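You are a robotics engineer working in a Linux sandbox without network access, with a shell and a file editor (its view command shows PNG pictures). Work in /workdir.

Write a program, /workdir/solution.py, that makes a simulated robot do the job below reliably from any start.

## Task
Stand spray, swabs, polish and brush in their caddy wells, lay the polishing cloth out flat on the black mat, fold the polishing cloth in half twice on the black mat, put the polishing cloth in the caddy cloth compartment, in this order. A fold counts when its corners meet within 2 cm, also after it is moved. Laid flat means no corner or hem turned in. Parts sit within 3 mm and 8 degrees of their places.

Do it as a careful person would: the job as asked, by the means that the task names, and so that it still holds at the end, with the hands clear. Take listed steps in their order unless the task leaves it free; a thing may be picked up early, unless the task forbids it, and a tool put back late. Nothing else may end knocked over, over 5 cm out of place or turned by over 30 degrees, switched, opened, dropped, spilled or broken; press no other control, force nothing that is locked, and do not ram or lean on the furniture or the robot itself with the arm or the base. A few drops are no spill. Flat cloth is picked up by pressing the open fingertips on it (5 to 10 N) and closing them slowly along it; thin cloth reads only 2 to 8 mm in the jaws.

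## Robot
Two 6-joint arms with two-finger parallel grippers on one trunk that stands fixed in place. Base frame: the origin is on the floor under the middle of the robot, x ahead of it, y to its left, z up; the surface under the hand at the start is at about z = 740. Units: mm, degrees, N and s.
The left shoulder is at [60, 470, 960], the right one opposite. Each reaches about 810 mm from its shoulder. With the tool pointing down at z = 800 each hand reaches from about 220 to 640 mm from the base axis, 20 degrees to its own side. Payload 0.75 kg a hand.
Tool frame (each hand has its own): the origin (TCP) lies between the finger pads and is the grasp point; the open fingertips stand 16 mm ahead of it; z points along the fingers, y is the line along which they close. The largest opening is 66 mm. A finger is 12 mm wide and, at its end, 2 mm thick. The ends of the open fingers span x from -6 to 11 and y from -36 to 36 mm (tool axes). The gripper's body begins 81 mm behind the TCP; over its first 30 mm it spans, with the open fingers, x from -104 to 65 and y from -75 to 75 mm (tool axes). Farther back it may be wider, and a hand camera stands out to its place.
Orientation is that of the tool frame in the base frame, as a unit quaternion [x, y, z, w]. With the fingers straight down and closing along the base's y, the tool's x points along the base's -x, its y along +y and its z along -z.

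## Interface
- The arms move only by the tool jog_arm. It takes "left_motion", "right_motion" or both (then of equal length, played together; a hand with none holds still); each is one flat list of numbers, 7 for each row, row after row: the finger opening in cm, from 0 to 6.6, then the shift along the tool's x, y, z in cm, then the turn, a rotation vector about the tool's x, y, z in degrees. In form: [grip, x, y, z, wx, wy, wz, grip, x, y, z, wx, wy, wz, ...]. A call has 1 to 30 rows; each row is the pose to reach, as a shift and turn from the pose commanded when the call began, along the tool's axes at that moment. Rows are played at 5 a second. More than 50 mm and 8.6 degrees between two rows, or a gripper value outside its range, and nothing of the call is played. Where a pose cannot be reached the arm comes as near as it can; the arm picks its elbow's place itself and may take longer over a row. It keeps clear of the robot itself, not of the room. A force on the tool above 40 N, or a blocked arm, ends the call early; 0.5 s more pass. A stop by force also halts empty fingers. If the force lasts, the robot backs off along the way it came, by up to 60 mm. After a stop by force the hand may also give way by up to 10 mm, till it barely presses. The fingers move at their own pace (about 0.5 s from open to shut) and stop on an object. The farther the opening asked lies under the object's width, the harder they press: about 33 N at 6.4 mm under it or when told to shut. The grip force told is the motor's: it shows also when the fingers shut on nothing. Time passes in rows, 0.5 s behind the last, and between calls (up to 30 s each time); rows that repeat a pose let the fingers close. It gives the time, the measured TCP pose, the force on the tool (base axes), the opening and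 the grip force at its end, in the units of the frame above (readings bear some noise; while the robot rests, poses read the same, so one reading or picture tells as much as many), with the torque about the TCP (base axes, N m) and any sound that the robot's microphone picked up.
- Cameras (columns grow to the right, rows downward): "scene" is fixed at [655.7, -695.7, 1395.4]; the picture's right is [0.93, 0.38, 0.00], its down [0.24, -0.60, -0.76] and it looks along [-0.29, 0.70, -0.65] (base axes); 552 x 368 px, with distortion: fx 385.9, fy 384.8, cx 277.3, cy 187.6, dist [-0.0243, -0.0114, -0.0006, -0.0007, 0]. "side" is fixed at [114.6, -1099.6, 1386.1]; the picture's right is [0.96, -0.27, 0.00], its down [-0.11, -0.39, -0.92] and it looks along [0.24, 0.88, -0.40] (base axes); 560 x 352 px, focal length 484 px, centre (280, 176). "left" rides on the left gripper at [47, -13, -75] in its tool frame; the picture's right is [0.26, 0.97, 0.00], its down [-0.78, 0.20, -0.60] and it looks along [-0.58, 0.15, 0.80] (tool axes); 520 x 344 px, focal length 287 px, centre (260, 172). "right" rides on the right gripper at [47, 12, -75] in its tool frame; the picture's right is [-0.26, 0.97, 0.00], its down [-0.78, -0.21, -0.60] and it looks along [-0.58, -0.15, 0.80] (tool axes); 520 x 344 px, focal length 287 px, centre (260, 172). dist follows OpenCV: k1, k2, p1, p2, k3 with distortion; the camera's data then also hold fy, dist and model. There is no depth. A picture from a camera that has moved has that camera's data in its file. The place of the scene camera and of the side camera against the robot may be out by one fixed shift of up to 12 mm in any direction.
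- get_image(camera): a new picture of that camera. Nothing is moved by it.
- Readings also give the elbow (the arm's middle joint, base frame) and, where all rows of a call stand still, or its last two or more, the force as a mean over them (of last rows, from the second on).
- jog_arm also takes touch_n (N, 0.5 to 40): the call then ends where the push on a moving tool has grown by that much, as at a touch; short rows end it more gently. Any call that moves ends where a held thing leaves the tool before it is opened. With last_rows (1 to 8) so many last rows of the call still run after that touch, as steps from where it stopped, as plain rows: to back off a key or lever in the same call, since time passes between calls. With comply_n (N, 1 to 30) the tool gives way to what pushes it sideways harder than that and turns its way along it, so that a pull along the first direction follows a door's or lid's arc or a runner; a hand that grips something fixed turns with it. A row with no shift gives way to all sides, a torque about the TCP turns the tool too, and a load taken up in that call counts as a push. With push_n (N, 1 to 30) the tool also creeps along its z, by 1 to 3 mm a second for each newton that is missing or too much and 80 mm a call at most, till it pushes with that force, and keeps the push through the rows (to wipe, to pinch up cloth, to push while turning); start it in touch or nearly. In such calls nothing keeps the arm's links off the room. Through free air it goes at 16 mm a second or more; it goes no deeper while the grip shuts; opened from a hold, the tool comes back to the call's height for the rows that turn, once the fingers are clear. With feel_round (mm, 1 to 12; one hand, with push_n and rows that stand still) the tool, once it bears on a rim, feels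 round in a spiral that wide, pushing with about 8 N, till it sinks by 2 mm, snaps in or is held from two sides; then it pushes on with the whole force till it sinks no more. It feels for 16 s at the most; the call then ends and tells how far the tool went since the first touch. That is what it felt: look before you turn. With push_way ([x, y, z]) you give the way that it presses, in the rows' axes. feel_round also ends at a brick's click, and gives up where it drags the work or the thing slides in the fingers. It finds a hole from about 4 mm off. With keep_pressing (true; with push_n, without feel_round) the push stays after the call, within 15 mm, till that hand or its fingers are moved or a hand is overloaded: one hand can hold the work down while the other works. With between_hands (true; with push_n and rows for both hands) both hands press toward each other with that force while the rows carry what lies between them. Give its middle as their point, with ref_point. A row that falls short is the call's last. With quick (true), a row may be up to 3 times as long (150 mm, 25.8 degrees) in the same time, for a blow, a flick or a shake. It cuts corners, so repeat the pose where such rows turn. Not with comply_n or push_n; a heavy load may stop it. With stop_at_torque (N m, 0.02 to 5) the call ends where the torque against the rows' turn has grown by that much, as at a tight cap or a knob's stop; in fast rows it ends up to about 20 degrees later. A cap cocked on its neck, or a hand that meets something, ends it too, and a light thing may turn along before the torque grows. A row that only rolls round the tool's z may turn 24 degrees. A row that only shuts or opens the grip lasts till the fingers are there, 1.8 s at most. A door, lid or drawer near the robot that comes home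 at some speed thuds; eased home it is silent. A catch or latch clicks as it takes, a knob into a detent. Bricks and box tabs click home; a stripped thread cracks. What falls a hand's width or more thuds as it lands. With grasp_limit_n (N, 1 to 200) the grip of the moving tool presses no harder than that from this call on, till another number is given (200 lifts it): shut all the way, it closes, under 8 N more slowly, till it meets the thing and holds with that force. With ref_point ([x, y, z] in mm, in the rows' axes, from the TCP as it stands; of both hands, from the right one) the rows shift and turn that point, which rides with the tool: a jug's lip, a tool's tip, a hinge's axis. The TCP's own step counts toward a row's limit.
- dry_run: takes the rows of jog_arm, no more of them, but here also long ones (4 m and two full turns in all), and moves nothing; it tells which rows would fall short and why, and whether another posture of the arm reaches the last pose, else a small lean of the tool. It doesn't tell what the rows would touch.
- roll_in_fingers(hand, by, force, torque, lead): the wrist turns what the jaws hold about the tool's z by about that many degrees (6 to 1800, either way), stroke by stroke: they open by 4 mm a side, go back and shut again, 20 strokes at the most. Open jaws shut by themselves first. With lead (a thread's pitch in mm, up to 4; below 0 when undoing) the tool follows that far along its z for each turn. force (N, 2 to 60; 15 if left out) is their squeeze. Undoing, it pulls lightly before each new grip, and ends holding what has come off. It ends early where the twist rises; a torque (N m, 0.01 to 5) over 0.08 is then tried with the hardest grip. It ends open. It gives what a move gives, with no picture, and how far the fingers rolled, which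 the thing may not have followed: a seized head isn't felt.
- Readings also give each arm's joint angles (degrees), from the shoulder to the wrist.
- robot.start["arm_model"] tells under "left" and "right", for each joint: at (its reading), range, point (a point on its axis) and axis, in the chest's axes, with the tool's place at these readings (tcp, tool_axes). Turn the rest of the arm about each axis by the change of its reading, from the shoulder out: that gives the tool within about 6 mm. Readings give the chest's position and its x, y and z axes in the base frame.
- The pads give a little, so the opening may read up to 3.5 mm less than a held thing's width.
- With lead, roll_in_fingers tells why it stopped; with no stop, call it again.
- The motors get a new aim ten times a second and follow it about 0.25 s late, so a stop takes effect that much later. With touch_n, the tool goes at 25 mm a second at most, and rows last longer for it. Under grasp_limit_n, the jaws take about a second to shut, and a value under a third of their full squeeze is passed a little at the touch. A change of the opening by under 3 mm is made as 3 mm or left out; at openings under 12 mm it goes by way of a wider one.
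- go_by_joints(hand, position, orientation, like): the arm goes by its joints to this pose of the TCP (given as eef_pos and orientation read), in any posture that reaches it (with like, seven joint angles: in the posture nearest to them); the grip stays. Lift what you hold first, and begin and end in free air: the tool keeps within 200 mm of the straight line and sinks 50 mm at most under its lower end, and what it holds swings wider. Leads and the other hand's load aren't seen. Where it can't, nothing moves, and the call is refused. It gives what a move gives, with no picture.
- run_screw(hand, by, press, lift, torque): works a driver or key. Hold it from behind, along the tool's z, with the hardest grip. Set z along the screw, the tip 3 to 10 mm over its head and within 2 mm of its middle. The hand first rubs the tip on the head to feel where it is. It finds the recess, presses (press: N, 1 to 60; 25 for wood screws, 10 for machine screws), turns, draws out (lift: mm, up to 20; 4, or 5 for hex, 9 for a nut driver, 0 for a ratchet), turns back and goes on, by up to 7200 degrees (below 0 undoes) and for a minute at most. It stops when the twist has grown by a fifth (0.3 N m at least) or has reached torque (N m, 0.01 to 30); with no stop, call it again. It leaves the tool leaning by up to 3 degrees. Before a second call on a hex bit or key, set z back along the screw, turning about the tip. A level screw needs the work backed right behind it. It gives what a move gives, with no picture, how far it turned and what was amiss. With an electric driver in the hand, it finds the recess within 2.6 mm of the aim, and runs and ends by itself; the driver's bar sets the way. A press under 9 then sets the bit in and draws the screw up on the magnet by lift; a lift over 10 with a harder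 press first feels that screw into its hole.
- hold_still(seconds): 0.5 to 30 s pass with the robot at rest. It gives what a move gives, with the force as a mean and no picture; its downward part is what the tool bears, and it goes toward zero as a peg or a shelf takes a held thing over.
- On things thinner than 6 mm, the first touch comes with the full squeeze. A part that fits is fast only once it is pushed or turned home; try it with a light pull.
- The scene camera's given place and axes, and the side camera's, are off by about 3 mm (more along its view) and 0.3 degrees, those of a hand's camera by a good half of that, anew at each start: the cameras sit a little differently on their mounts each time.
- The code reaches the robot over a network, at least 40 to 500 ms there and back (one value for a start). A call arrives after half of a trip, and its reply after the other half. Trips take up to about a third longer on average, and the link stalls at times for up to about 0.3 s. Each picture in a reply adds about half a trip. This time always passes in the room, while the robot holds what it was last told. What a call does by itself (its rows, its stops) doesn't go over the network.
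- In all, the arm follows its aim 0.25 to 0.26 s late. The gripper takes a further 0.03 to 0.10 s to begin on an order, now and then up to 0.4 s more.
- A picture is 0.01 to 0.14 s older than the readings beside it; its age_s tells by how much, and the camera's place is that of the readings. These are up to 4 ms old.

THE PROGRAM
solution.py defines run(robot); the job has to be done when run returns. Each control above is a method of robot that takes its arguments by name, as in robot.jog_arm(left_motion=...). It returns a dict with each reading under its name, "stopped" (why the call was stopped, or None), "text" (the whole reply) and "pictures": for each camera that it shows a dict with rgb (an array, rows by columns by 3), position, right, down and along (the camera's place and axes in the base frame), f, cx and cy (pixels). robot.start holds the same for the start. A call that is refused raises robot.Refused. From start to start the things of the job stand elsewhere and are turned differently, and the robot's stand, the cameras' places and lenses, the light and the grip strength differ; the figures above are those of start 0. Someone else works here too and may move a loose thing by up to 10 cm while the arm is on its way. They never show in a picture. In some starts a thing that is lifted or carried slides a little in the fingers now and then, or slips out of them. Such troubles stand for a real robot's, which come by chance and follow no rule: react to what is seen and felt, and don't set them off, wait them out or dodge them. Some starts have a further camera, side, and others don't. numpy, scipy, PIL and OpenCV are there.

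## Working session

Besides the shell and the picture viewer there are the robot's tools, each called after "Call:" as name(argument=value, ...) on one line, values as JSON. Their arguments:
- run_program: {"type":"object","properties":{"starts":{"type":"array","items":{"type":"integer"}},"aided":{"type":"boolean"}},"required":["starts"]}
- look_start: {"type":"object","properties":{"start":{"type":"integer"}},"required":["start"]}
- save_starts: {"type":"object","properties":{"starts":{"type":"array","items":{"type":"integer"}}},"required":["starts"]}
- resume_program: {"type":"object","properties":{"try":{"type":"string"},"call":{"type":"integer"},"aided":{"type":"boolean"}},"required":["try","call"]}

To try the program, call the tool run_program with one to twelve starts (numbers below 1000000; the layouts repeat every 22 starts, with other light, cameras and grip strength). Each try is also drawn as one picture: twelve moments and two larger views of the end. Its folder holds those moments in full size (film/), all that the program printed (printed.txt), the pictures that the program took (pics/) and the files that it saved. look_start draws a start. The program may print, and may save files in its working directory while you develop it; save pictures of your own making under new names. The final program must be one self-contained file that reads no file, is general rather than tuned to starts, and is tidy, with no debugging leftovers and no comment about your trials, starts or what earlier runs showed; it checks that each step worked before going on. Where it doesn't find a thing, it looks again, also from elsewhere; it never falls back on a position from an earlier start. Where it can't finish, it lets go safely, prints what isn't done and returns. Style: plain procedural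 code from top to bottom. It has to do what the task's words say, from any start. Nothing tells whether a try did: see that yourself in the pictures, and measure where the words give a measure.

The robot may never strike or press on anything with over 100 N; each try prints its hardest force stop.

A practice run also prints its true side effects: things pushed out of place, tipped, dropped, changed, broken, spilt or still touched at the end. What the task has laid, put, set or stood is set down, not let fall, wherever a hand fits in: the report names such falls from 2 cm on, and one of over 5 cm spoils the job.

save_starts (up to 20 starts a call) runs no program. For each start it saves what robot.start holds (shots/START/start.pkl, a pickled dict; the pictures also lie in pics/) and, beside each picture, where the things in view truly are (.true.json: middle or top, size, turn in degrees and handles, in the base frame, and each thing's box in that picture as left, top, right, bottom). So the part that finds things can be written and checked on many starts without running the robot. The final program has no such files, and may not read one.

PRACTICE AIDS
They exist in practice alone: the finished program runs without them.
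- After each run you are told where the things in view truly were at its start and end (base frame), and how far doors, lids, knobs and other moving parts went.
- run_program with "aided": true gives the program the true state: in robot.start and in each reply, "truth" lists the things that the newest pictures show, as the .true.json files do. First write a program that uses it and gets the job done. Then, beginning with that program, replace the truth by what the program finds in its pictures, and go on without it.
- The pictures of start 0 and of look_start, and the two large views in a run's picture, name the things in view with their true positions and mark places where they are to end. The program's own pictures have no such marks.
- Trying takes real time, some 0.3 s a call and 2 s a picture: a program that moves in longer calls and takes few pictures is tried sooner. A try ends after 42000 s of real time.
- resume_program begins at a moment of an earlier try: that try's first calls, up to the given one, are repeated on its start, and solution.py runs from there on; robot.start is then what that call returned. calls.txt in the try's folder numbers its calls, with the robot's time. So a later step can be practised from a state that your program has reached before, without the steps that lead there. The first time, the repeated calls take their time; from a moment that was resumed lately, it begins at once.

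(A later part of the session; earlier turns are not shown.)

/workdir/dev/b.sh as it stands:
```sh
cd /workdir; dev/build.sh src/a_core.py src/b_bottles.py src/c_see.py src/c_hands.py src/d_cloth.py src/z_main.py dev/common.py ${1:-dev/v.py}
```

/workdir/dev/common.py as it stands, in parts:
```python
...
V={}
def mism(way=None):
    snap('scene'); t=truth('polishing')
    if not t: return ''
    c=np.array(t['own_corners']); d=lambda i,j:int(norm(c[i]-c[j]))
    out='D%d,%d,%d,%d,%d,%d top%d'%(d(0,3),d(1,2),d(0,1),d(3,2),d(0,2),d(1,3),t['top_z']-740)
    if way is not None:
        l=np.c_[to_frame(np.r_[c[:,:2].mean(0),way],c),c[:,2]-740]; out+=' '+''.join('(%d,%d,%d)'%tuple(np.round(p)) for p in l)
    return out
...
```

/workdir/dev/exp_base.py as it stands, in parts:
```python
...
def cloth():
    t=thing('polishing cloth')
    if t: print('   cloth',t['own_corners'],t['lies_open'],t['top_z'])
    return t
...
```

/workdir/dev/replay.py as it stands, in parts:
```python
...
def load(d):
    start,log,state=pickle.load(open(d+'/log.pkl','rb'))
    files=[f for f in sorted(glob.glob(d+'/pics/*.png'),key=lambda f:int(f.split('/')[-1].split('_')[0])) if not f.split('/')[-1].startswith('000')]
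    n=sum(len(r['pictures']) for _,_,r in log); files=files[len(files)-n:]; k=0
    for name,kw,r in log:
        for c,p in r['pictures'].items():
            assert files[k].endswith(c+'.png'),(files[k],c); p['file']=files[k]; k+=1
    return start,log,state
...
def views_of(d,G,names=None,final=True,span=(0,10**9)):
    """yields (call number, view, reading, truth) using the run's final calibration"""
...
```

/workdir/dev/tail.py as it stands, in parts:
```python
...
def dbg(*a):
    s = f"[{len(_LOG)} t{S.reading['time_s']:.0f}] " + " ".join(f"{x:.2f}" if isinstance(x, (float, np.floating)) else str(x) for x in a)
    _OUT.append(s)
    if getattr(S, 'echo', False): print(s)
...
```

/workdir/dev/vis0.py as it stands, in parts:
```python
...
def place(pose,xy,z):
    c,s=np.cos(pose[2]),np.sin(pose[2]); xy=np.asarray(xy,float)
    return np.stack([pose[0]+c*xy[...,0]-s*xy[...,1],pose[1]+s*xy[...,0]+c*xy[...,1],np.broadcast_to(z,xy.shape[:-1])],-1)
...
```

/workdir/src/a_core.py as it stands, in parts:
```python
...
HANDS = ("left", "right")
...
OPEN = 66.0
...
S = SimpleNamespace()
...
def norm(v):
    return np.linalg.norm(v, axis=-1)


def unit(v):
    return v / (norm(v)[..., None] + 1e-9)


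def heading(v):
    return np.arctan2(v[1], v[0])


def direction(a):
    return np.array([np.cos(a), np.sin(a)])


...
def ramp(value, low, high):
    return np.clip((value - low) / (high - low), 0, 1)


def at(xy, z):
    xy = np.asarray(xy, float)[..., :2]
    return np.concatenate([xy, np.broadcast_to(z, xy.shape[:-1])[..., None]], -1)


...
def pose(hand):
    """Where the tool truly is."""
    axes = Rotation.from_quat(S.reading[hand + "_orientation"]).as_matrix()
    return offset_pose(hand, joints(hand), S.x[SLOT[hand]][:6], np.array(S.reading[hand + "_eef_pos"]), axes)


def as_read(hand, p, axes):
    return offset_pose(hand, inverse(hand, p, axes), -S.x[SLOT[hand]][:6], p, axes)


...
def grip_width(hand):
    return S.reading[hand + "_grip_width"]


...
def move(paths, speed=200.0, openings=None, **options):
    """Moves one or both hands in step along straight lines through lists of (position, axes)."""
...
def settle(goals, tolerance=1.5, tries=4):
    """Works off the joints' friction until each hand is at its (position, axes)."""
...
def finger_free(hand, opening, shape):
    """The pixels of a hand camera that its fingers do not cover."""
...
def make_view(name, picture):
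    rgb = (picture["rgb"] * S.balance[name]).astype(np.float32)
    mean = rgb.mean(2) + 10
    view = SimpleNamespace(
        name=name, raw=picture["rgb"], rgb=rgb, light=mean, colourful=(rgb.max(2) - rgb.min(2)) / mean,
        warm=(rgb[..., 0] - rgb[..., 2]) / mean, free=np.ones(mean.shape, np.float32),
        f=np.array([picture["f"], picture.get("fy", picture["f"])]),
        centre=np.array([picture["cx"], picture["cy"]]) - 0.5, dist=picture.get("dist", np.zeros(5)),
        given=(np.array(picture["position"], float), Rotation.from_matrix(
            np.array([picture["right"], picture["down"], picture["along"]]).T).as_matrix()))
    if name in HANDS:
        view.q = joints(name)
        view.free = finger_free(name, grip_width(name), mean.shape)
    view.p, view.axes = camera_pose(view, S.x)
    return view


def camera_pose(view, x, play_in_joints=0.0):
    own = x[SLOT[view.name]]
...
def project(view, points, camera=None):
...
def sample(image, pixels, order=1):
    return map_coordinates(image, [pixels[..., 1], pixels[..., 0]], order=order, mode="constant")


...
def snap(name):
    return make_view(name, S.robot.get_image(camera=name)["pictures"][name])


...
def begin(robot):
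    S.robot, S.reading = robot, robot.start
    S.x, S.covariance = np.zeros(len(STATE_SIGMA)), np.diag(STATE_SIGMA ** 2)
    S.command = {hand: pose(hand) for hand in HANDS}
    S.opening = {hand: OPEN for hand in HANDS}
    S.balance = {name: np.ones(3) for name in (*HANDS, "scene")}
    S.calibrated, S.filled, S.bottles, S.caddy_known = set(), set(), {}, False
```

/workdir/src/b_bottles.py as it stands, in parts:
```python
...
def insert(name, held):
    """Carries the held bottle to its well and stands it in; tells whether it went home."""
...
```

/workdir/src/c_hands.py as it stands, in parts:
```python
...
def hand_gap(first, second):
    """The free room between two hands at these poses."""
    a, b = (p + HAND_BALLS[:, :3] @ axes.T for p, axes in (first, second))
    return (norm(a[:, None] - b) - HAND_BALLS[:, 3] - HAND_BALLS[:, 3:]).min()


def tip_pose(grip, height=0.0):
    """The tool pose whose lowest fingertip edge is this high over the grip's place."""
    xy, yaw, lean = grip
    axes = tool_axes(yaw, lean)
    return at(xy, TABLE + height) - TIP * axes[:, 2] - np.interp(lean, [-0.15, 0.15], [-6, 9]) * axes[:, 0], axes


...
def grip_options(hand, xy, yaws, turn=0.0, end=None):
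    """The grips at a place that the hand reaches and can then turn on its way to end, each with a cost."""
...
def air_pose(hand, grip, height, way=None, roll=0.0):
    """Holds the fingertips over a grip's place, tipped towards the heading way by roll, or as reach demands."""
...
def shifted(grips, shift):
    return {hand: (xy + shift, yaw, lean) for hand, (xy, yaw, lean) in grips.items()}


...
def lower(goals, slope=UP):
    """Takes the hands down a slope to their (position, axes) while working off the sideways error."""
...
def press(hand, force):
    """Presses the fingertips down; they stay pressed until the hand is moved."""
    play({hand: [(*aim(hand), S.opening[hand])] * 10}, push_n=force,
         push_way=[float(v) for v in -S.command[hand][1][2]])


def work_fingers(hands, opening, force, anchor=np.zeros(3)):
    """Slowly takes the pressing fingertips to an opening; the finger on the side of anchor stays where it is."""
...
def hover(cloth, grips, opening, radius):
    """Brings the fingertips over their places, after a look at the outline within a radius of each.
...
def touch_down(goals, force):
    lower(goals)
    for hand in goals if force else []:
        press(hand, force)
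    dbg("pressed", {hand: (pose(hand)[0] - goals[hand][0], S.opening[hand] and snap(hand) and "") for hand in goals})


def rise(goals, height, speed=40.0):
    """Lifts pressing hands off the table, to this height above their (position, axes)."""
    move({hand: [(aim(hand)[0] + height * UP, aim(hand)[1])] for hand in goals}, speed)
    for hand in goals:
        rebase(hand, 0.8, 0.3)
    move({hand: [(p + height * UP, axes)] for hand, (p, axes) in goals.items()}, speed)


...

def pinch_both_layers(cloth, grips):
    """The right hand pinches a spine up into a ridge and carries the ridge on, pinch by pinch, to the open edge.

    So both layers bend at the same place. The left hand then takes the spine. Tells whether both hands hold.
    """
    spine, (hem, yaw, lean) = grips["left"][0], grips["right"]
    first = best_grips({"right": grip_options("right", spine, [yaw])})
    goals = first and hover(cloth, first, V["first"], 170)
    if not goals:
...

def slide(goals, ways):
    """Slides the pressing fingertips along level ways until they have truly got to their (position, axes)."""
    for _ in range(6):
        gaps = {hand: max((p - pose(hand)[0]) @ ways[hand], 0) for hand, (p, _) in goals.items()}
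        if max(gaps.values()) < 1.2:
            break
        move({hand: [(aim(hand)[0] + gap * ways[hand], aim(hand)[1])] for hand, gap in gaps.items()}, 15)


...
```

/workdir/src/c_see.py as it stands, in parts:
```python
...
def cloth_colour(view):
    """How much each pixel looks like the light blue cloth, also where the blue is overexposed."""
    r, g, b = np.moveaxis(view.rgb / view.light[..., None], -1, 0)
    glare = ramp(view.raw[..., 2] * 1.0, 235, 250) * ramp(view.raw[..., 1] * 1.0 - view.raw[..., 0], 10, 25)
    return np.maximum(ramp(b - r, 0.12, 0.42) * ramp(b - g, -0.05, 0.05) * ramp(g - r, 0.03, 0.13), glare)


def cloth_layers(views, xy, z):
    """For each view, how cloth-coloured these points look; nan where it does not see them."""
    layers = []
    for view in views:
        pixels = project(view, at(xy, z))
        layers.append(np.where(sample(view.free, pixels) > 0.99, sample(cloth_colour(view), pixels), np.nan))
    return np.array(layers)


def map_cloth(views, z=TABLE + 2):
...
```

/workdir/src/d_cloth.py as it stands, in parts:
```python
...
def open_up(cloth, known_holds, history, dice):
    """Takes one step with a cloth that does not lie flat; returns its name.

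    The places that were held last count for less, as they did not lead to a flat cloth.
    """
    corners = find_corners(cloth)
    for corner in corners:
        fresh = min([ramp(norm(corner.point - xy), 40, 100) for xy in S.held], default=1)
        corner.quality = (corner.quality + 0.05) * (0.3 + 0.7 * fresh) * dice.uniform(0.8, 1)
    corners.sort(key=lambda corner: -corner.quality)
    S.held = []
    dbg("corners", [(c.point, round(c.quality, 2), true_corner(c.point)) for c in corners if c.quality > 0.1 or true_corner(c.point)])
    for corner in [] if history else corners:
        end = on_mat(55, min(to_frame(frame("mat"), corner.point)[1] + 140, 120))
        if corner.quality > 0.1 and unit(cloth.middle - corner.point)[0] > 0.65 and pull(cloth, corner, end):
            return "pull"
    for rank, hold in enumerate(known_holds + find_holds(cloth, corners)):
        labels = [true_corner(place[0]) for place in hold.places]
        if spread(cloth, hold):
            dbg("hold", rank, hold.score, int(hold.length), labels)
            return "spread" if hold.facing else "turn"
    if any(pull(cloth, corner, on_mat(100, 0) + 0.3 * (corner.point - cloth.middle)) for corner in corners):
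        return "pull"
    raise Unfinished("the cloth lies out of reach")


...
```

```bash
cd /workdir; cat > /tmp/t.py <<'EOF'
import sys,cv2,numpy as np,glob,pickle
sys.path.insert(0,'/workdir/dev'); from replay import *
G={'dbg':lambda *a:0}; exec(open('/workdir/src/a_core.py').read()+open('/workdir/src/c_see.py').read(),G)
acc={'left':0,'right':0}; n=0
for d in sorted(glob.glob('/workdir/runs/03[5-8]*')):
    try: _,log,_=load(d)
    except Exception as e: print(d,'skip'); continue
    mx={'left':0,'right':0}; w={'left':66,'right':66}
    for _,_,r in log:
        for h in w: w[h]=r.get(h+'_grip_width',w[h])
        for c,p in r['pictures'].items():
            if c in mx and w[c]>65:
                im=cv2.imread(p['file']).astype(int); mx[c]=np.maximum(mx[c],(im.max(2)>125)*1)
    for h in mx: acc[h]=acc[h]+(1-mx[h])
    n+=1
pickle.dump((acc,n),open('/tmp/acc.pkl','wb'))
EOF
python /tmp/t.py; cat > /tmp/t2.py <<'EOF'
import cv2,numpy as np,pickle
G={'dbg':lambda *a:0}; exec(open('/workdir/src/a_core.py').read(),G)
acc,n=pickle.load(open('/tmp/acc.pkl','rb')); t=[]
for h in acc:
    im=np.dstack([np.where(acc[h]>0,160-acc[h]*150//n,255)]*3).astype(np.uint8)
    cv2.drawContours(im,cv2.findContours((G['finger_free'](h,66,(344,520))<0.5).astype(np.uint8),0,1)[0],-1,(0,0,255),1); t.append(cv2.resize(im,None,fx=1.4,fy=1.4))
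cv2.imwrite('/workdir/view/a.png',np.hstack(t))
EOF
python /tmp/t2.py
```

```text
(no output)
```

View /workdir/view/a.png

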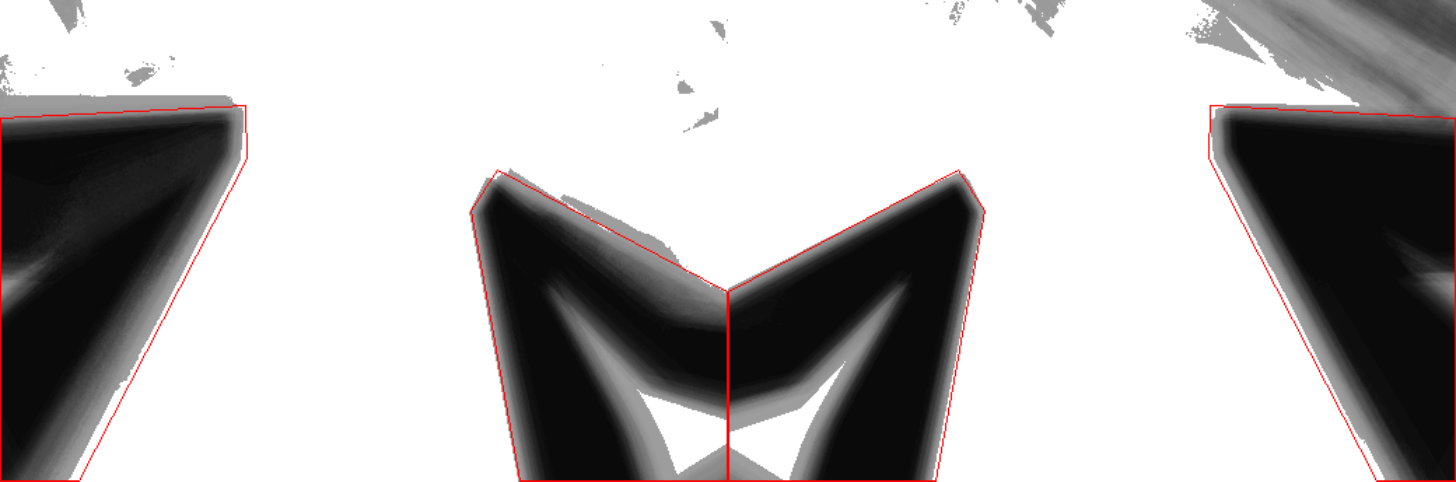

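```bash
cd /workdir; cat src/b_bottles.py
```

```text
# ---------------------------------------------------------------- finding the bottles

# body and cap: radius, lowest and highest point of the cylinder; hold: height of the grasp point
BOTTLES = {
    "spray": SimpleNamespace(body=(16.0, 3, 73), cap=(6.0, 92, 102), colours=("white", "blue"), hold=64),
    "swabs": SimpleNamespace(body=(13.0, 3, 70), cap=(13.5, 72, 82), colours=("green", "white"), hold=62),
    "polish": SimpleNamespace(body=(12.0, 3, 55), cap=(7.5, 63, 74), colours=("yellow", "black"), hold=52),
    "brush": SimpleNamespace(body=(8.8, 3, 55), cap=(7.7, 66, 80), colours=("red", "black"), hold=52),
}
# the mix of red, green and blue in which each colour stands out from table, mat and caddy
INK = {"white": (0, 0, 1), "blue": (-1, 0, 1), "green": (-1, 1, 0), "yellow": (0, 1, -1), "red": (1, -1, 0),
       "black": (0, -1, 0)}


def colour_map(view, colour):
    """How much each pixel has this colour, from 0 to 1."""
    r, g, b = np.moveaxis(view.rgb / view.light[..., None], -1, 0)
    if colour == "blue":
        return ramp(b - g, 0.22, 0.38) * ramp(b - r, 0.35, 0.55)
    if colour == "green":
        return ramp(g - np.maximum(r, b), 0.25, 0.5)
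    if colour == "yellow":
        return ramp(g - b, 0.44, 0.62) * ramp(-np.abs(r - g - 0.3), -0.4, -0.28)
    if colour == "red":
        return ramp(r - g, 0.42, 0.7) * ramp(b - g, -0.5, -0.38)
    if colour == "black":
        return ramp(-view.light, -160, -125) * ramp(-view.colourful, -0.5, -0.33)
    return ramp(view.light, 125, 160) * ramp(-view.colourful, -0.38, -0.25)


def bottle_evidence(view, name, feet, axis):
    """For each foot: how well the picture shows this bottle there, and how much of it is in sight."""
    bottle = BOTTLES[name]
    body, cap = (colour_map(view, colour) for colour in bottle.colours)
    if name == "spray":
        body = np.maximum(body, cap)
    height = (view.p - feet) @ axis
    towards = view.p - feet - height[:, None] * axis
    distance, towards = norm(towards), unit(towards)
    side = np.cross(axis, towards)

    def share(image, places, hiding):
        h, t, s = np.array(places, float).T[..., None]
        pixels = project(view, feet + h[..., None] * axis + t[..., None] * towards + s[..., None] * side)
        seen = sample(view.free, pixels, 0)
        for radius, low, top in hiding:
            for level in np.linspace(low, top, 4):
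                way = (level - h) / (height - h)
                seen = seen * ((way < 0) | (np.hypot(t + way * (distance - t), s * (1 - way)) > radius + 1))
        return (sample(image, pixels) * seen).sum(0) / np.maximum(seen.sum(0), 1), seen.mean(0)

    radius, _, top = bottle.body
    heights = np.linspace(18, top - 4, 6)
    inner, seen = share(body, [(h, t * radius, s * radius) for h in heights
                               for t, s in ((0.7, -0.6), (0.9, 0), (0.7, 0.6))], [bottle.cap])
    outer, _ = share(body, [(h, 0, s * (radius + 5)) for h in heights for s in (-1, 1)]
                     + [(0, radius + 6, 0), (0, radius + 12, 0)], [bottle.body, bottle.cap])
    radius, _, top = bottle.cap
    crown, cap_seen = share(cap, [(top - 2, *(radius * 0.6 * direction(a))) for a in range(6)], [])
    return np.sqrt(np.maximum(inner - outer, 0) * (0.05 + 0.95 * crown)), seen * cap_seen


def search_bottle(views, name, centre=(450, 150), half=(290, 470), lying=False):
    """The best score, foot and axis for a bottle standing or lying in an area of the table."""
    radius, _, top = BOTTLES[name].body
    middles = at(table_grid(centre, half, 3.0).reshape(-1, 2), TABLE + (radius if lying else top / 2))
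    coloured = sum(sample(colour_map(view, colour), project(view, middles), 0) for view in views
                   for colour in BOTTLES[name].colours if colour != "black")
    x, y = to_frame(frame("mat"), middles).T
    middles = middles[(coloured > 0.4) & (x > -280) & (y < 560)]
    axes = at(direction(np.radians(np.arange(0, 360, 10))).T, 0) if lying else UP[None]
    best = (0.0, None, None)
    for axis in axes if len(middles) else []:
        feet = middles - axis * top / 2
        fits, seen = np.moveaxis([bottle_evidence(view, name, feet, axis) for view in views], 1, 0)
        score = (fits * seen).sum(0) / (seen.sum(0) + 0.2)
        if score.max() > best[0]:
            best = (score.max(), feet[score.argmax()], axis)
    dbg("search", name, lying, *best)
    return best


def bottle_outline(name, foot, axis, eye):
    """Points on the silhouette of body and cap as seen from eye, the way along it and the way into it."""
    towards = eye - foot - ((eye - foot) @ axis) * axis
    distance, towards = norm(towards), unit(towards)
    side = np.cross(axis, towards)
    rows = []
    for (radius, low, top), end in ((BOTTLES[name].body, 1), (BOTTLES[name].cap, -1)):
        angle = np.arccos(min(radius / distance, 0.95))
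        for sign in (-1, 1):
            outward = np.cos(angle) * towards + sign * np.sin(angle) * side
            rows += [(foot + h * axis + radius * outward, axis, -outward) for h in np.linspace(low + 2, top - 2, 10 + 5 * end)]
        for angle in np.linspace(-1.1, 1.1, 13):
            outward = end * (np.cos(angle) * towards + np.sin(angle) * side)
            rim = foot + (1.5 if end > 0 else top - 0.3) * axis + (radius - 0.2) * outward
            rows.append((rim, np.cross(axis, outward), -outward))
    return np.moveaxis(np.array(rows), 1, 0)


def fit_bottle(view, name, foot, axis, shifts, turns, spans=(6, 4, 2.5)):
    """Fits a bottle's silhouette. The rows of shifts and turns span one sigma of its freedom.

    The turns are about the grasp point. Returns foot, axis and the share of the outline that fits.
    """
    freedom = np.array([np.r_[v, 0, 0, 0] for v in shifts] + [np.r_[0, 0, 0, v] for v in turns])
    hold = BOTTLES[name].hold
    body, cap = (view.rgb @ INK[colour] for colour in BOTTLES[name].colours)

    def placed(v):
        change = v @ freedom
        turned = rot(change[3:]) @ axis
        return foot + change[:3] + hold * (axis - turned), turned

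    x = np.zeros(len(freedom))
    for span in spans:
        points, tangents, inward = bottle_outline(name, *placed(x), view.p)
        pixels = project(view, points)
        normals = unit((project(view, points + tangents) - pixels)[:, ::-1] * [-1, 1])
        normals *= np.sign(((project(view, points + inward) - pixels) * normals).sum(1))[:, None]
        offsets = np.arange(-span - 3, span + 3.1, 0.5)
        lines = pixels[:, None] + normals[:, None] * offsets[:, None]
        free = sample(view.free, lines) > 0.99
        profiles = np.r_[sample(body, lines[:43]), sample(cap, lines[43:])]
        found, shift = strongest_step(profiles, free[:, :-12] & free[:, 12:], offsets, 10)
        edges = pixels + normals * shift[:, None]

        def residual(v):
            return ((project(view, bottle_outline(name, *placed(v), view.p)[0]) - edges) * normals).sum(1)[found]

        x, _ = robust_fit(residual, x, np.zeros(len(x)), np.eye(len(x)), span / 2, span / 3)
    return (*placed(x), (np.abs(residual(x)) < 1.5).sum() / max(free[:, 6:-6].all(1).sum(), 20))


def sight_bottle(view, name, reach=130):
    """Updates a standing bottle's place from one picture; tells whether it was seen."""
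    score, *found = search_bottle([view], name, S.bottles[name][0][:2], (reach, reach))
    if score > 0.4:
        foot, axis, quality = fit_bottle(view, name, *found, 3 * np.eye(3)[:2], [])
        dbg("sight", name, foot, quality, truth(TRUE[name]) and truth(TRUE[name])["centre"])
        S.bottles[name] = (foot, axis) if quality > 0.4 else found
    return score > 0.4


def survey():
    """Looks over the table until every bottle that is not in its well has been seen."""
    names = [name for name in BOTTLES if name not in S.filled]
    views = []
    for x, yaw in ((320, 0.0), (450, -0.5), (290, -1.2), (580, None)):
        views += [calibrate(snap_at("left", at((x, y), TABLE + 30), 340, yaw, 0.36)) for y in range(420, -90, -100)]
        best = {name: search_bottle(views, name) for name in names}
        for name in names:
            if best[name][0] < 0.55:
                best[name] = max(best[name], search_bottle(views, name, lying=True), key=lambda option: option[0])
            S.bottles[name] = best[name][1:] if best[name][0] > 0.25 else None
        if min(option[0] for option in best.values()) > 0.5:
            return


# ---------------------------------------------------------------- standing the bottles in their wells

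def well_rim(name):
    return at(from_frame(frame("caddy"), WELLS[name][:2]), CADDY_TOP)


def other_bottles(name):
    """Place, radius and top of every other bottle."""
    return [(place[0][:2], BOTTLES[other].body[0], place[0][2] + BOTTLES[other].cap[2] * place[1][2])
            for other, place in S.bottles.items() if other != name and place]


def grasp_axes(name, point):
    """The most upright reachable tool axes that keep the open fingers away from the other bottles."""
    outward = heading(point - SHOULDER["left"])
    best = (-np.inf, None)
    for turn in np.radians(np.arange(-75, 76, 7.5)):
        for lean in np.radians(np.arange(0, 41, 4)):
            axes = tool_axes(outward + turn, lean)
            if all(reachable("left", point + rise * UP, axes) for rise in (0, 50, 110)):
                room = 25.0
                for xy, radius, top in other_bottles(name):
                    x, y = np.abs(to_frame(np.r_[point[:2], outward + turn], xy))
                    spread = BOTTLES[name].body[0] + 16 + 0.45 * max(top + TIP - point[2], 0)
                    room = min(room, norm(np.maximum([x - 18, y - spread], 0)) - radius)
                best = max(best, (room - 4 * abs(turn) - 60 * lean, axes), key=lambda option: option[0])
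                break
    return best[1]


def creep(hand, goal, axes, step=4.0, free_above=0.0):
    """Goes straight down in short steps while working off the sideways error.

    Below the height free_above it ends where the hand no longer follows; tells whether it arrived.
    """
    height = pose(hand)[0][2]
    while height > goal[2] + 0.01:
        height = max(height - step, goal[2])
        free = pose(hand)[0][2] > free_above
        lag = pose(hand)[0][2] - aim(hand)[0][2]
        rebase(hand, np.array([0.7, 0.7, 0.7 * free]), 0.3 * free)
        if go(hand, at(goal, height), axes, speed=5 * step + 5) or (not free and lag > 7):
            return False
    return abs(pose(hand)[0][2] - goal[2]) < 4


def pick_standing(name):
    """Takes a standing bottle; returns its foot and axis in the tool's frame, or None."""
    bottle = BOTTLES[name]
    opening = min(2 * bottle.body[0] + 26, OPEN)
    for _ in range(4):
        foot = S.bottles[name][0]
        point = foot + bottle.hold * UP
        axes = grasp_axes(name, point)
        if axes is None:
            return None
        above = max([TABLE + bottle.cap[2]] + [top for xy, _, top in other_bottles(name) if norm(xy - foot[:2]) < 110])
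        back = -35 * direction(heading(-axes[:, 0]))
        travel("left", at(point[:2] + back, above + 45), axes, TABLE + 150, opening=OPEN)
        if not sight_bottle(look("left"), name):
            return None
        if norm(S.bottles[name][0] - foot) > 20:
            continue
        foot = S.bottles[name][0]
        go("left", at(foot, above + 30), axes, 120, opening)
        settle({"left": (at(foot, above + 30), axes)}, 2.5, 2)
        if not sight_bottle(look("left"), name, 24) or norm(S.bottles[name][0] - foot) > 8:
            continue
        point = S.bottles[name][0] + bottle.hold * UP
        if go("left", point + 16 * UP, axes, 70):
            go("left", at(point, above + 45))
            continue
        creep("left", point, axes, 8)
        settle({"left": (point, axes)}, 1.8, 2)
        set_grip("left", 2 * bottle.body[0] + 6, 2)
        set_grip("left", 0, 4)
        p, axes = pose("left")
        dbg("grip", name, grip_width("left"), p - point, S.reading["left_finger_force"])
        if holding(name):
            in_tool = axes.T @ (S.bottles[name][0] - p)
            return in_tool - [0, (in_tool + bottle.hold * axes[2])[1], 0], axes[2]
        set_grip("left", opening)
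        go("left", at(point, above + 45))
    return None


def holding(name):
    return -6 < grip_width("left") - 2 * BOTTLES[name].body[0] < 3


def carry_route(name, start, end):
    """A short way for a bottle's foot that stays low and clear of the other bottles."""
    best = (np.inf, None, None)
    for via in [(start + end) / 2] + list(table_grid((start + end) / 2, (150, 150), 30).reshape(-1, 2)):
        route = np.r_[np.linspace(start, via, 20), np.linspace(via, end, 20)]
        height = CADDY_TOP + 32
        for xy, radius, top in other_bottles(name):
            if norm(route - xy).min() < min(radius + 44, norm(start - xy) - 1, norm(end - xy) - 1):
                height = max(height, top + 28)
        cost = norm(via - start) + norm(end - via) + 5 * height + 1000 * (not 220 < norm(via - SHOULDER["left"][:2]) < 570)
        best = min(best, (cost, via, height), key=lambda option: option[0])
    return best[1:]


def upright_axes(held, yaw):
    """Tool axes that hold the bottle upright, with the fingers closing across the heading yaw."""
    up = held[1]
    across = unit(np.array([0.0, 1.0, 0.0]) - up[1] * up)
    return rz(yaw) @ np.array([np.cross(across, up), across, up])


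def measure_held(name, held):
    """Looks at the bottle in the hand and at the caddy; returns the bottle's foot and axis in the tool's frame."""
    view = look("left")
    p, axes = pose("left")
    fits = []
    for slide, swing in [(0, 0)] + [(slide, swing) for slide in (0, 7, 14, 21) for swing in (0, -0.15, 0.15)]:
        turn = ry(swing)
        fits.append(fit_bottle(view, name, p + axes @ turn @ (held[0] - slide * held[1]), axes @ turn @ held[1],
                               axes.T * [[3], [1.5], [3]], axes.T[:2] * [[0.015], [0.04]], (10, 6, 4, 2.5)))
        if fits[0][2] > 0.7:
            break
    foot, axis, quality = max(fits, key=lambda fit: fit[2])
    dbg("held", name, axes.T @ (foot - p), axes.T @ axis * 57, quality, len(fits), view.hits, "off", foot - well_rim(name), truth(TRUE[name]))
    return (axes.T @ (foot - p), axes.T @ axis) if quality > 0.5 else held


def insert(name, held):
    """Carries the held bottle to its well and stands it in; tells whether it went home."""
    p, axes = pose("left")
    start = (p + axes @ held[0])[:2]
    via, height = carry_route(name, start, well_rim(name)[:2])
    yaw = frame("caddy")[2]
    first, last = aim("left")[1], upright_axes(held, yaw)
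    middle = rot(rotvec(last @ first.T) / 2) @ first
    for xy, turned in ((start, first), (via, middle), (well_rim(name), last)):
        go("left", at(xy, height + 6) - turned @ held[0], turned, 130)
        if not holding(name):
            return False
        rebase("left", 0.5, 0.3)
    for _ in range(3):
        for gap in (30, 12, 3):
            axes = upright_axes(held, yaw)
            goal = well_rim(name) + gap * UP - axes @ held[0]
            if pose("left")[0][2] > goal[2] + 24:
                go("left", goal + 14 * UP, axes, 70)
            creep("left", goal, axes, 6 if gap > 10 else 3, free_above=goal[2] - gap + 10)
            held = measure_held(name, held)
        goal = well_rim(name) - axes @ held[0]
        if not creep("left", goal - 14 * UP, axes, 3, free_above=goal[2] + 10):
            dbg("blocked", pose("left")[0] - goal, S.reading["left_wrist_force"])
            feel = {"feel_round": 4} if pose("left")[0][2] > goal[2] - 5 else {}
            play({"left": [(*aim("left"), 0)] * 8}, push_n=7, push_way=[float(v) for v in -axes[2]], **feel)
            rebase("left")
        dbg("sunk", pose("left")[0] - goal, S.reading["left_wrist_force"])
        loosen("caddy", 1.5, 0.01)
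        if pose("left")[0][2] < goal[2] - 8 and norm((pose("left")[0] - goal)[:2]) < 7.5:
            creep("left", at(pose("left")[0], goal[2] - 30), axes, 4, free_above=np.inf)
            dbg("home", pose("left")[0] - goal, S.reading["left_wrist_force"], truth(TRUE[name]))
            return True
        go("left", goal + 30 * UP, axes, 70)
        held = measure_held(name, held)
        if not holding(name):
            return False
        if norm(held[1] - first.T @ UP) > 0.09:
            break
    stand_back(name, held, (start, via), height, heading(-first[:, 0]))
    return False


def stand_back(name, held, route, height, yaw):
    """Stands the held bottle on the table where it came from."""
    axes = upright_axes(held, yaw)
    for xy in (well_rim(name), *route[::-1]):
        go("left", at(xy, height + 6) - axes @ held[0], axes, 130)
        rebase("left", 0.5, 0.3)
    goal = at(route[0], TABLE) - axes @ held[0]
    creep("left", goal - 8 * UP, axes, 4, free_above=goal[2] + 4)


def seated(name):
    """Looks whether the bottle stands on the floor of its well."""
    seat = at(well_rim(name), CADDY_FLOOR)
    view = calibrate(snap_at("left", seat + 40 * UP, 230, frame("caddy")[2] - 0.9, row=-0.15))
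    foot, _, quality = fit_bottle(view, name, seat, UP, np.diag([0.7, 0.7, 5.0]), [])
    shown = bottle_evidence(view, name, seat[None], UP)[0][0]
    dbg("seated", name, foot - seat, quality, shown, truth(TRUE[name]), truth("disc") and truth("disc")["centre"])
    return quality > (0.33 if shown > 0.12 else 0.6) and foot[2] < seat[2] + 4


def stand_bottle(name):
    for _ in range(6):
        if not S.bottles.get(name):
            survey()
        held = S.bottles[name] and S.bottles[name][1][2] > 0.5 and pick_standing(name)
        home = held and insert(name, held)
        rebase("left", np.array([0.7, 0.7, 0.5]))
        go("left", aim("left")[0], opening=2 * BOTTLES[name].body[0] + 22)
        go("left", at(aim("left")[0], TABLE + 170), speed=120)
        set_grip("left", OPEN, 2)
        if home and seated(name):
            S.filled.add(name)
            S.bottles[name] = (at(well_rim(name), CADDY_FLOOR), UP)
            return
        dbg("RETRY", name, held, home, truth(TRUE[name]))
        S.bottles[name] = None
    raise Unfinished(f"the {name} would not go into its well")
```

```bash
cd /workdir; python - <<'EOF'
import glob,re
seen={}
for d in sorted(glob.glob('runs/03[0-8]*')):
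    s=int(d.split('start')[-1]); L=open(d+'/dbg.txt').read().split('\n')
    see=[l for l in L if '] SEE' in l]; c=[l for l in L if '] corners' in l]
    if len(see)<2 or not c: continue
    q=re.findall(r"\(?([\d.]+)\)?, '(c3:\d+)'",c[0])
    seen.setdefault(s%22,[]).append(f"{q[0][0]+'/'+q[0][1][3:] if q else '-'} "+'>'.join(l.split()[3][:2]+l.split()[4][3:] for l in see[:3]))
for k in sorted(seen): print(k,' | '.join(seen[k][-6:]))
EOF
```

```text
0 0.68/1 -30>pu62>sp95 | 0.78/2 -29>pu61>sp96 | 0.64/2 -30>pu60>sp90
1 0.69/4 -35>pu69>sp97 | 0.62/3 -35>pu69>sp97 | 0.69/3 -34>pu68>sp96 | 0.58/2 -34>pu69>sp96 | 0.55/4 -35>pu69>sp97 | 0.72/5 -35>pu69>sp96
2 0.75/3 -34>pu64>sp97 | 0.8/2 -34>pu60>sp96 | 0.72/2 -34>pu61>sp97
3 0.6/4 -38>pu52>sp97 | 0.72/3 -37>pu53>sp96 | 0.62/4 -37>pu50>sp96 | 0.72/3 -38>pu50>sp97 | 0.68/3 -37>pu49>sp96 | 0.69/3 -38>pu52>sp96
4 0.68/3 -33>pu52>sp99 | 0.6/4 -33>pu51>sp96 | 0.52/3 -32>pu50>sp96 | 0.47/3 -32>pu51>sp95 | 0.74/3 -33>pu52>sp96
5 - -34>pu48>sp96 | 0.06/14 -33>tu42>tu38
6 0.83/4 -35>pu55>sp96 | 0.89/3 -34>pu55>sp96 | 0.89/3 -34>pu55>sp95 | 0.81/2 -35>pu54>sp96 | 0.86/3 -35>pu54>sp98
7 0.65/3 -32>pu64>sp98 | 0.69/4 -32>pu59>sp95 | 0.7/4 -32>pu60>sp89 | 0.69/4 -32>pu60>sp95 | 0.63/2 -32>pu60>sp92 | 0.7/2 -32>pu61>sp96
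8 0.79/2 -33>pu54>sp94 | 0.72/1 -33>pu55>sp93 | 0.65/1 -33>pu54>sp95 | 0.7/1 -33>pu55>sp93 | 0.72/1 -33>pu55>sp79
9 0.82/6 -38>pu70>sp96 | 0.77/7 -39>pu68>sp95 | 0.65/5 -39>pu66>sp98
10 0.82/2 -34>pu53>sp97 | 0.81/3 -34>pu53>sp93 | 0.83/4 -34>pu53>sp96 | 0.92/4 -33>pu52>sp96
11 0.63/5 -36>pu63>sp95 | 0.72/6 -36>pu64>sp96 | 0.8/4 -36>pu64>sp96 | 0.78/5 -36>pu64>sp97 | 0.72/7 -36>pu64>sp96 | 0.72/5 -36>pu64>sp97
12 0.73/1 -32>pu45>sp71
13 0.3/4 -35>pu64>sp96 | 0.8/2 -35>pu65>sp96 | 0.79/2 -35>pu65>sp96 | 0.72/3 -35>pu65>sp97 | 0.78/2 -36>pu68>sp98 | 0.85/1 -35>pu67>sp96
14 0.05/12 -30>pu53>sp96
15 0.84/3 -32>pu44>sp96 | 0.84/2 -32>pu43>sp96 | 0.9/3 -32>pu43>sp95 | 0.87/1 -32>pu43>sp95 | 0.81/2 -32>pu42>sp95
16 0.9/2 -33>pu47>sp92
17 0.87/4 -37>pu61>sp99 | 0.9/4 -37>pu60>sp96 | 0.88/3 -37>pu59>sp97 | 0.85/4 -37>pu59>sp97 | 0.82/5 -36>pu59>sp96 | 0.85/4 -37>pu59>sp97
18 0.8/1 -35>pu59>sp94 | 0.8/1 -35>pu59>sp93 | 0.88/1 -35>pu52>sp95 | 0.89/1 -35>pu50>sp97
19 0.2/19 -34>pu46>sp84 | 0.31/19 -34>pu51>sp88
20 0.08/13 -31>pu57>sp75 | 0.1/11 -31>pu56>sp88
21 0.05/15 -30>pu57>sp98 | 0.05/10 -30>pu54>sp89
```

```bash
cd /workdir; python - <<'EOF'
p='src/c_hands.py'; s=open(p).read()
a=s.index('def pinch_both_layers'); b=s.index('def slide(')
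s=s[:a]+'''def ridge_stations(raised, spine, last):
    """Grips of the right hand along a ridge, from as near to the raised left hand as it can come to the grip last."""
    hem, yaw, _ = last
    left = [raised, as_read("left", *raised)]

    def beside_left(xy):
        return next((grip for _, grip in grip_options("right", xy, [yaw]) if all(
            min(hand_gap(left[0], goal), hand_gap(left[1], as_read("right", *goal))) > V["room"]
            for goal in (tip_pose(grip, 10), tip_pose(grip, 40)))), None)

    first = next((xy for xy in np.linspace(spine + V["near"] * unit(hem - spine), hem, 16) if beside_left(xy)), hem)
    return [grip for xy in np.linspace(first, hem, V["count"])[:-1] if (grip := beside_left(xy))] + [last]


def pinch_both_layers(cloth, grips):
    """The left hand lifts a spine into a ridge, and the right hand carries this on, pinch by pinch, to the open edge.

    So both layers bend at the same place. Tells whether both hands hold.
    """
    goals = hover(cloth, grips, V["first"], 170)
    if not goals:
        return False
    seen = {hand: shifted(grips, (goals[hand][0] - tip_pose(grips[hand])[0])[:2])[hand] for hand in HANDS}
    way = heading(seen["right"][0] - seen["left"][0])
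    goals = {"left": goals["left"]}
    touch_down(goals, 6.0)
    work_fingers(goals, 0.0, 6.0)
    widths = [grip_width("left")]
    held = 0.7 < grip_width("left") < 9.5
    if held:
        rise(goals, V["H"] - 6)
        goals["left"] = air_pose("left", shifted(seen, 3 * direction(way))["left"], V["H"], way, 0.77 - seen["left"][2])
        move({"left": [goals["left"]]}, 40)
        settle(goals, 2.5, 2)
        stations = ridge_stations(goals["left"], seen["left"][0], seen["right"])
        dbg("TRY tip", int(np.degrees(np.arccos(-goals["left"][1][2, 2]))), [(int(norm(xy - seen["left"][0])), int(np.degrees(lean))) for xy, _, lean in stations], mism())
        for grip in stations:
            right = {"right": tip_pose(grip, V["h"])}
            above = 36 if grip is stations[0] else V["h"] + V["lift"] + 4
            move({"right": [tip_pose(grip, above)]}, 80, {"right": V["open"]})
            lower(right)
            settle(right)
            dbg("air", pose("right")[0] - right["right"][0], snap("right") and "")
            work_fingers(right, 0.0 if grip is stations[-1] else V["shut"], 0)
            dbg("step", grip_width("right"), snap("right") and "", mism())
            widths.append(grip_width("right"))
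            if grip is not stations[-1]:
                rise(right, V["lift"])
                work_fingers(right, V["open"], 0)
        goals.update(right)
        held = 2.7 < grip_width("right") < 9.5
    dbg("TRY walk", widths, mism())
    if not held:
        goals = {hand: tip_pose(seen[hand], 6) for hand in goals}
        lower(goals)
        work_fingers(goals, 20.0, 0)
        for hand in goals:
            press(hand, 5.0)
        work_fingers(goals, 62.0, 5.0)
        rise(goals, 28)
    return held


'''+s[b:]
open(p,'w').write(s)
p='src/c_see.py'; s=open(p).read()
s=s.replace('''    """How much each pixel looks like the light blue cloth, also where the blue is overexposed."""
    r, g, b = np.moveaxis(view.rgb / view.light[..., None], -1, 0)
    glare = ramp(view.raw[..., 2] * 1.0, 235, 250) * ramp(view.raw[..., 1] * 1.0 - view.raw[..., 0], 10, 25)
    return np.maximum(ramp(b - r, 0.12, 0.42) * ramp(b - g, -0.05, 0.05) * ramp(g - r, 0.03, 0.13), glare)
''','''    """How much each pixel looks like the light blue cloth, also where it has a pale sheen or is overexposed."""
    r, g, b = np.moveaxis(view.rgb / view.light[..., None], -1, 0)
    blue = np.maximum(ramp(b - r, 0.12, 0.42), ramp(b - r, 0.1, 0.2) * ramp(view.light, 150, 190))
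    glare = ramp(view.raw[..., 2] * 1.0, 235, 250) * ramp(view.raw[..., 1] * 1.0 - view.raw[..., 0], 10, 25)
    return np.maximum(blue * ramp(b - g, -0.05, 0.05) * ramp(g - r, 0.03, 0.13), glare)
''')
s=s.replace('''        pixels = project(view, at(xy, z))
        layers.append(np.where(sample(view.free, pixels) > 0.99, sample(cloth_colour(view), pixels), np.nan))
''','''        pixels = project(view, at(xy, z))
        free = cv2.erode(view.free, np.ones((29, 13), np.uint8))
        colour = sample(cloth_colour(view) * view.free, pixels)
        layers.append(np.where((sample(free, pixels) > 0.99) | (colour > 0.9), colour, np.nan))
''')
open(p,'w').write(s)
p='src/d_cloth.py'; s=open(p).read()
s=s.replace("if corner.quality > 0.1 and unit(cloth.middle - corner.point)[0] > 0.65 and pull","if unit(cloth.middle - corner.point)[0] > 0.65 and pull")
open(p,'w').write(s)
EOF
cat > dev/t_maps.py <<'EOF'
"""t_maps.py rundirs: re-maps every SEE with the present code; prints those that differ, and the first pull"""
import sys,re,cv2,numpy as np
sys.path.insert(0,'/workdir/dev'); from replay import *
G={'dbg':lambda *a:0}; exec(open('/workdir/src/a_core.py').read()+open('/workdir/src/c_see.py').read(),G)
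for d in sys.argv[1:]:
    out=d[5:]
    for m in list(re.finditer(r'\[(\d+) t\d+\] SEE (\S+) s([\d.]+) .* h(\d+) ',open(d+'/dbg.txt').read()))[:int(__import__('os').environ.get('N',99))]:
        call=int(m[1]); vs=list(views_of(d,G,('left','right'),span=(call-16,call)))[-4:]
        cl=G['map_cloth']([v[1] for v in vs]); box=G['fit_box'](cl,G['frame']('mat')[2])
        out+=f' | {m[2]} {m[3]}>{cl.share:.2f} h{m[4]}>{box.hollow:.0f} u{len(cl.unseen)}'
        if m[2]=='-':
            t=next(v[3]['polishing cloth'] for v in vs if 'polishing cloth' in v[3]); c3=np.array(t['own_corners'][3][:2])
            out+=str([((c.point-c3).round().astype(int).tolist(),round(float(c.quality),2),int(np.degrees(c.bisector))) for c in sorted(G['find_corners'](cl),key=lambda c:-c.quality) if G['unit'](cl.middle-c.point)[0]>0.65])
    print(out)
EOF
N=4 python dev/t_maps.py runs/038_start{93,109,88} $(for d in runs/03[0-6]*; do s=${d##*start}; case $((s%22)) in 5|14|19|20|21) echo $d;; esac; done) 2>&1 | cut -c1-260
```

```text
038_start93 | - 0.33>0.34 h45>45 u0[([20, -33], 0.11, 39), ([65, 89], 0.08, 13), ([13, -7], 0.01, -6)] | turn 0.42>0.42 h50>50 u0 | turn 0.38>0.38 h39>39 u0 | turn 0.31>0.32 h20>18 u0
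038_start109 | - 0.30>0.30 h38>40 u0[([-28, -34], 0.26, -16), ([-4, -12], 0.01, -63)] | pull 0.54>0.54 h22>23 u0 | spread 0.89>0.95 h125>22 u160 | draw 0.91>0.97 h144>30 u122
038_start88 | - 0.30>0.30 h54>53 u0[([-1, 1], 0.57, -52)] | pull 0.60>0.61 h27>27 u0 | spread 0.90>0.90 h9>10 u10 | draw 0.98>0.99 h3>4 u0
035_start27 | - 0.34>0.34 h44>45 u0[([22, -34], 0.08, 42), ([66, 85], 0.08, 14), ([12, -8], 0.02, -5)] | pull 0.48>0.48 h64>64 u0 | spread 0.96>0.96 h3>5 u39 | draw 0.99>0.99 h4>6 u52
035_start36 | - 0.30>0.31 h50>50 u0[([23, 42], 0.24, -21), ([-5, -31], 0.13, -5), ([11, -3], 0.03, -64)] | pull 0.53>0.54 h22>22 u0 | spread 0.96>0.96 h3>4 u14 | draw 0.98>0.98 h4>23 u95
035_start41 | - 0.34>0.34 h40>40 u0[([-20, -9], 0.24, -18), ([-18, -52], 0.12, 0)] | pull 0.46>0.46 h14>18 u0 | spread 0.84>0.84 h13>12 u0 | draw 0.97>0.97 h6>21 u98
035_start42 | - 0.31>0.31 h37>40 u0[([-33, -39], 0.36, -22), ([-13, -4], 0.04, -45)] | pull 0.57>0.56 h21>19 u0 | spread 0.75>0.75 h7>8 u0 | turn 0.89>0.89 h6>14 u0
035_start43 | - 0.30>0.30 h39>40 u0[([-29, -34], 0.26, -17)] | pull 0.57>0.57 h16>16 u0 | spread 0.98>0.97 h3>4 u34 | draw 1.00>0.98 h3>31 u115
036_start85 | - 0.34>0.34 h41>41 u0[([-20, -8], 0.3, -20), ([-17, -53], 0.13, 3)] | pull 0.51>0.51 h17>21 u0 | spread 0.88>0.88 h15>15 u0 | draw 0.98>0.98 h2>11 u66
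036_start86 | - 0.31>0.31 h38>38 u0[([-33, -41], 0.31, -19), ([-12, -3], 0.04, -46)] | pull 0.56>0.56 h20>19 u0 | spread 0.88>0.87 h13>13 u30 | draw 0.96>0.96 h5>15 u120
```

```bash
cd /workdir; python - <<'EOF'
p='src/c_see.py'; s=open(p).read()
s=s.replace('''        free = cv2.erode(view.free, np.ones((29, 13), np.uint8))
        colour = sample(cloth_colour(view) * view.free, pixels)
        layers.append(np.where((sample(free, pixels) > 0.99) | (colour > 0.9), colour, np.nan))
''','''        layers.append(np.where(sample(view.free, pixels) > 0.99, sample(cloth_colour(view), pixels), np.nan))
''')
open(p,'w').write(s)
p='src/a_core.py'; s=open(p).read()
s=s.replace('''        view.free = finger_free(name, grip_width(name), mean.shape)
''','''        view.free = finger_free(name, grip_width(name), mean.shape)
        if grip_width(name) > OPEN - 2:
            # the mounts vary, so pixels next to the dark fingers count only once they have shown something bright
            S.lit[name] = np.maximum(S.lit[name], cv2.blur(mean, (3, 3)) > 125)
            view.free = np.maximum(cv2.erode(view.free, np.ones((33, 11))), view.free * S.lit[name])
''')
s=s.replace('''    S.balance = {name: np.ones(3) for name in (*HANDS, "scene")}
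''','''    S.balance = {name: np.ones(3) for name in (*HANDS, "scene")}
    S.lit = dict.fromkeys(HANDS, False)
''')
open(p,'w').write(s)
p='dev/t_maps.py'; s=open(p).read()
s=s.replace("    out=d[5:]\n","    out=d[5:]; ms=list(re.finditer(r'\\[(\\d+) t\\d+\\] SEE (\\S+) s([\\d.]+) .* h(\\d+) ',open(d+'/dbg.txt').read()))[:int(__import__('os').environ.get('N',99))]\n    allv=[v for v in views_of(d,G,('left','right'),span=(0,int(ms[-1][1]))) if any(0<=int(m[1])-v[0]<16 for m in ms)]\n")
import re
s=re.sub(r"    for m in list\(re.finditer.*\n","    for m in ms:\n",s)
s=s.replace("vs=list(views_of(d,G,('left','right'),span=(call-16,call)))[-4:]","vs=[v for v in allv if v[0]<=call][-4:]")
open(p,'w').write(s)
EOF
N=4 python dev/t_maps.py runs/038_start{109,88} runs/035_start{36,41,43} runs/036_start86 2>&1 | sed 's/\[(.*)\]//' | cut -c1-260
```

```text
038_start109 | - 0.30>0.30 h38>40 u0 | pull 0.54>0.54 h22>23 u0 | spread 0.89>0.94 h125>48 u152 | draw 0.91>0.96 h144>63 u110
038_start88 | - 0.30>0.30 h54>53 u0 | pull 0.60>0.61 h27>27 u0 | spread 0.90>0.90 h9>10 u0 | draw 0.98>0.99 h3>4 u0
035_start36 | - 0.30>0.30 h50>50 u0 | pull 0.53>0.54 h22>22 u0 | spread 0.96>0.96 h3>4 u0 | draw 0.98>0.98 h4>23 u74
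035_start41 | - 0.34>0.34 h40>40 u0 | pull 0.46>0.46 h14>18 u0 | spread 0.84>0.84 h13>12 u0 | draw 0.97>0.97 h6>21 u73
035_start43 | - 0.30>0.30 h39>40 u0 | pull 0.57>0.57 h16>16 u0 | spread 0.98>0.97 h3>4 u0 | draw 1.00>0.98 h3>33 u96
036_start86 | - 0.31>0.31 h38>38 u0 | pull 0.56>0.56 h20>19 u0 | spread 0.88>0.87 h13>13 u0 | draw 0.96>0.96 h5>19 u103
```

```bash
cd /workdir; cat > /tmp/t.py <<'EOF'
import sys,cv2,numpy as np,re
sys.path.insert(0,'/workdir/dev'); from replay import *
G={'dbg':lambda *a:0}; exec(open('/workdir/src/a_core.py').read()+open('/workdir/src/c_see.py').read(),G)
rows=[]
for d in ('035_start43','038_start109'):
    d='/workdir/runs/'+d; call=int(re.search(r'\[(\d+) t\d+\] SEE draw',open(d+'/dbg.txt').read())[1])
    vs=[v for v in views_of(d,G,('left','right'),span=(0,call)) if v[0]>call-30]; print([(v[0],v[1].name) for v in vs]); vs=[v[1] for v in vs][-4:]
    grid=G['table_grid'](G['frame']('mat')[:2],(240,240),2)
    L=G['cloth_layers'](vs,grid,742); L=np.r_[L,np.fmin.reduce(L)[None]]
    rows.append(np.hstack([np.where(np.isnan(l)[...,None],[0,0,120],np.nan_to_num(l)[...,None]*[255,255,255])[::-1,::-1] for l in L]).astype(np.uint8))
cv2.imwrite('/workdir/view/a.png',np.vstack(rows))
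EOF
python /tmp/t.py
```

```text
[(321, 'left'), (323, 'left'), (326, 'right'), (328, 'right'), (331, 'left'), (333, 'left'), (336, 'right'), (338, 'right')]
[(206, 'left'), (208, 'left'), (211, 'right'), (213, 'right'), (216, 'left'), (218, 'left'), (221, 'right'), (223, 'right')]
```

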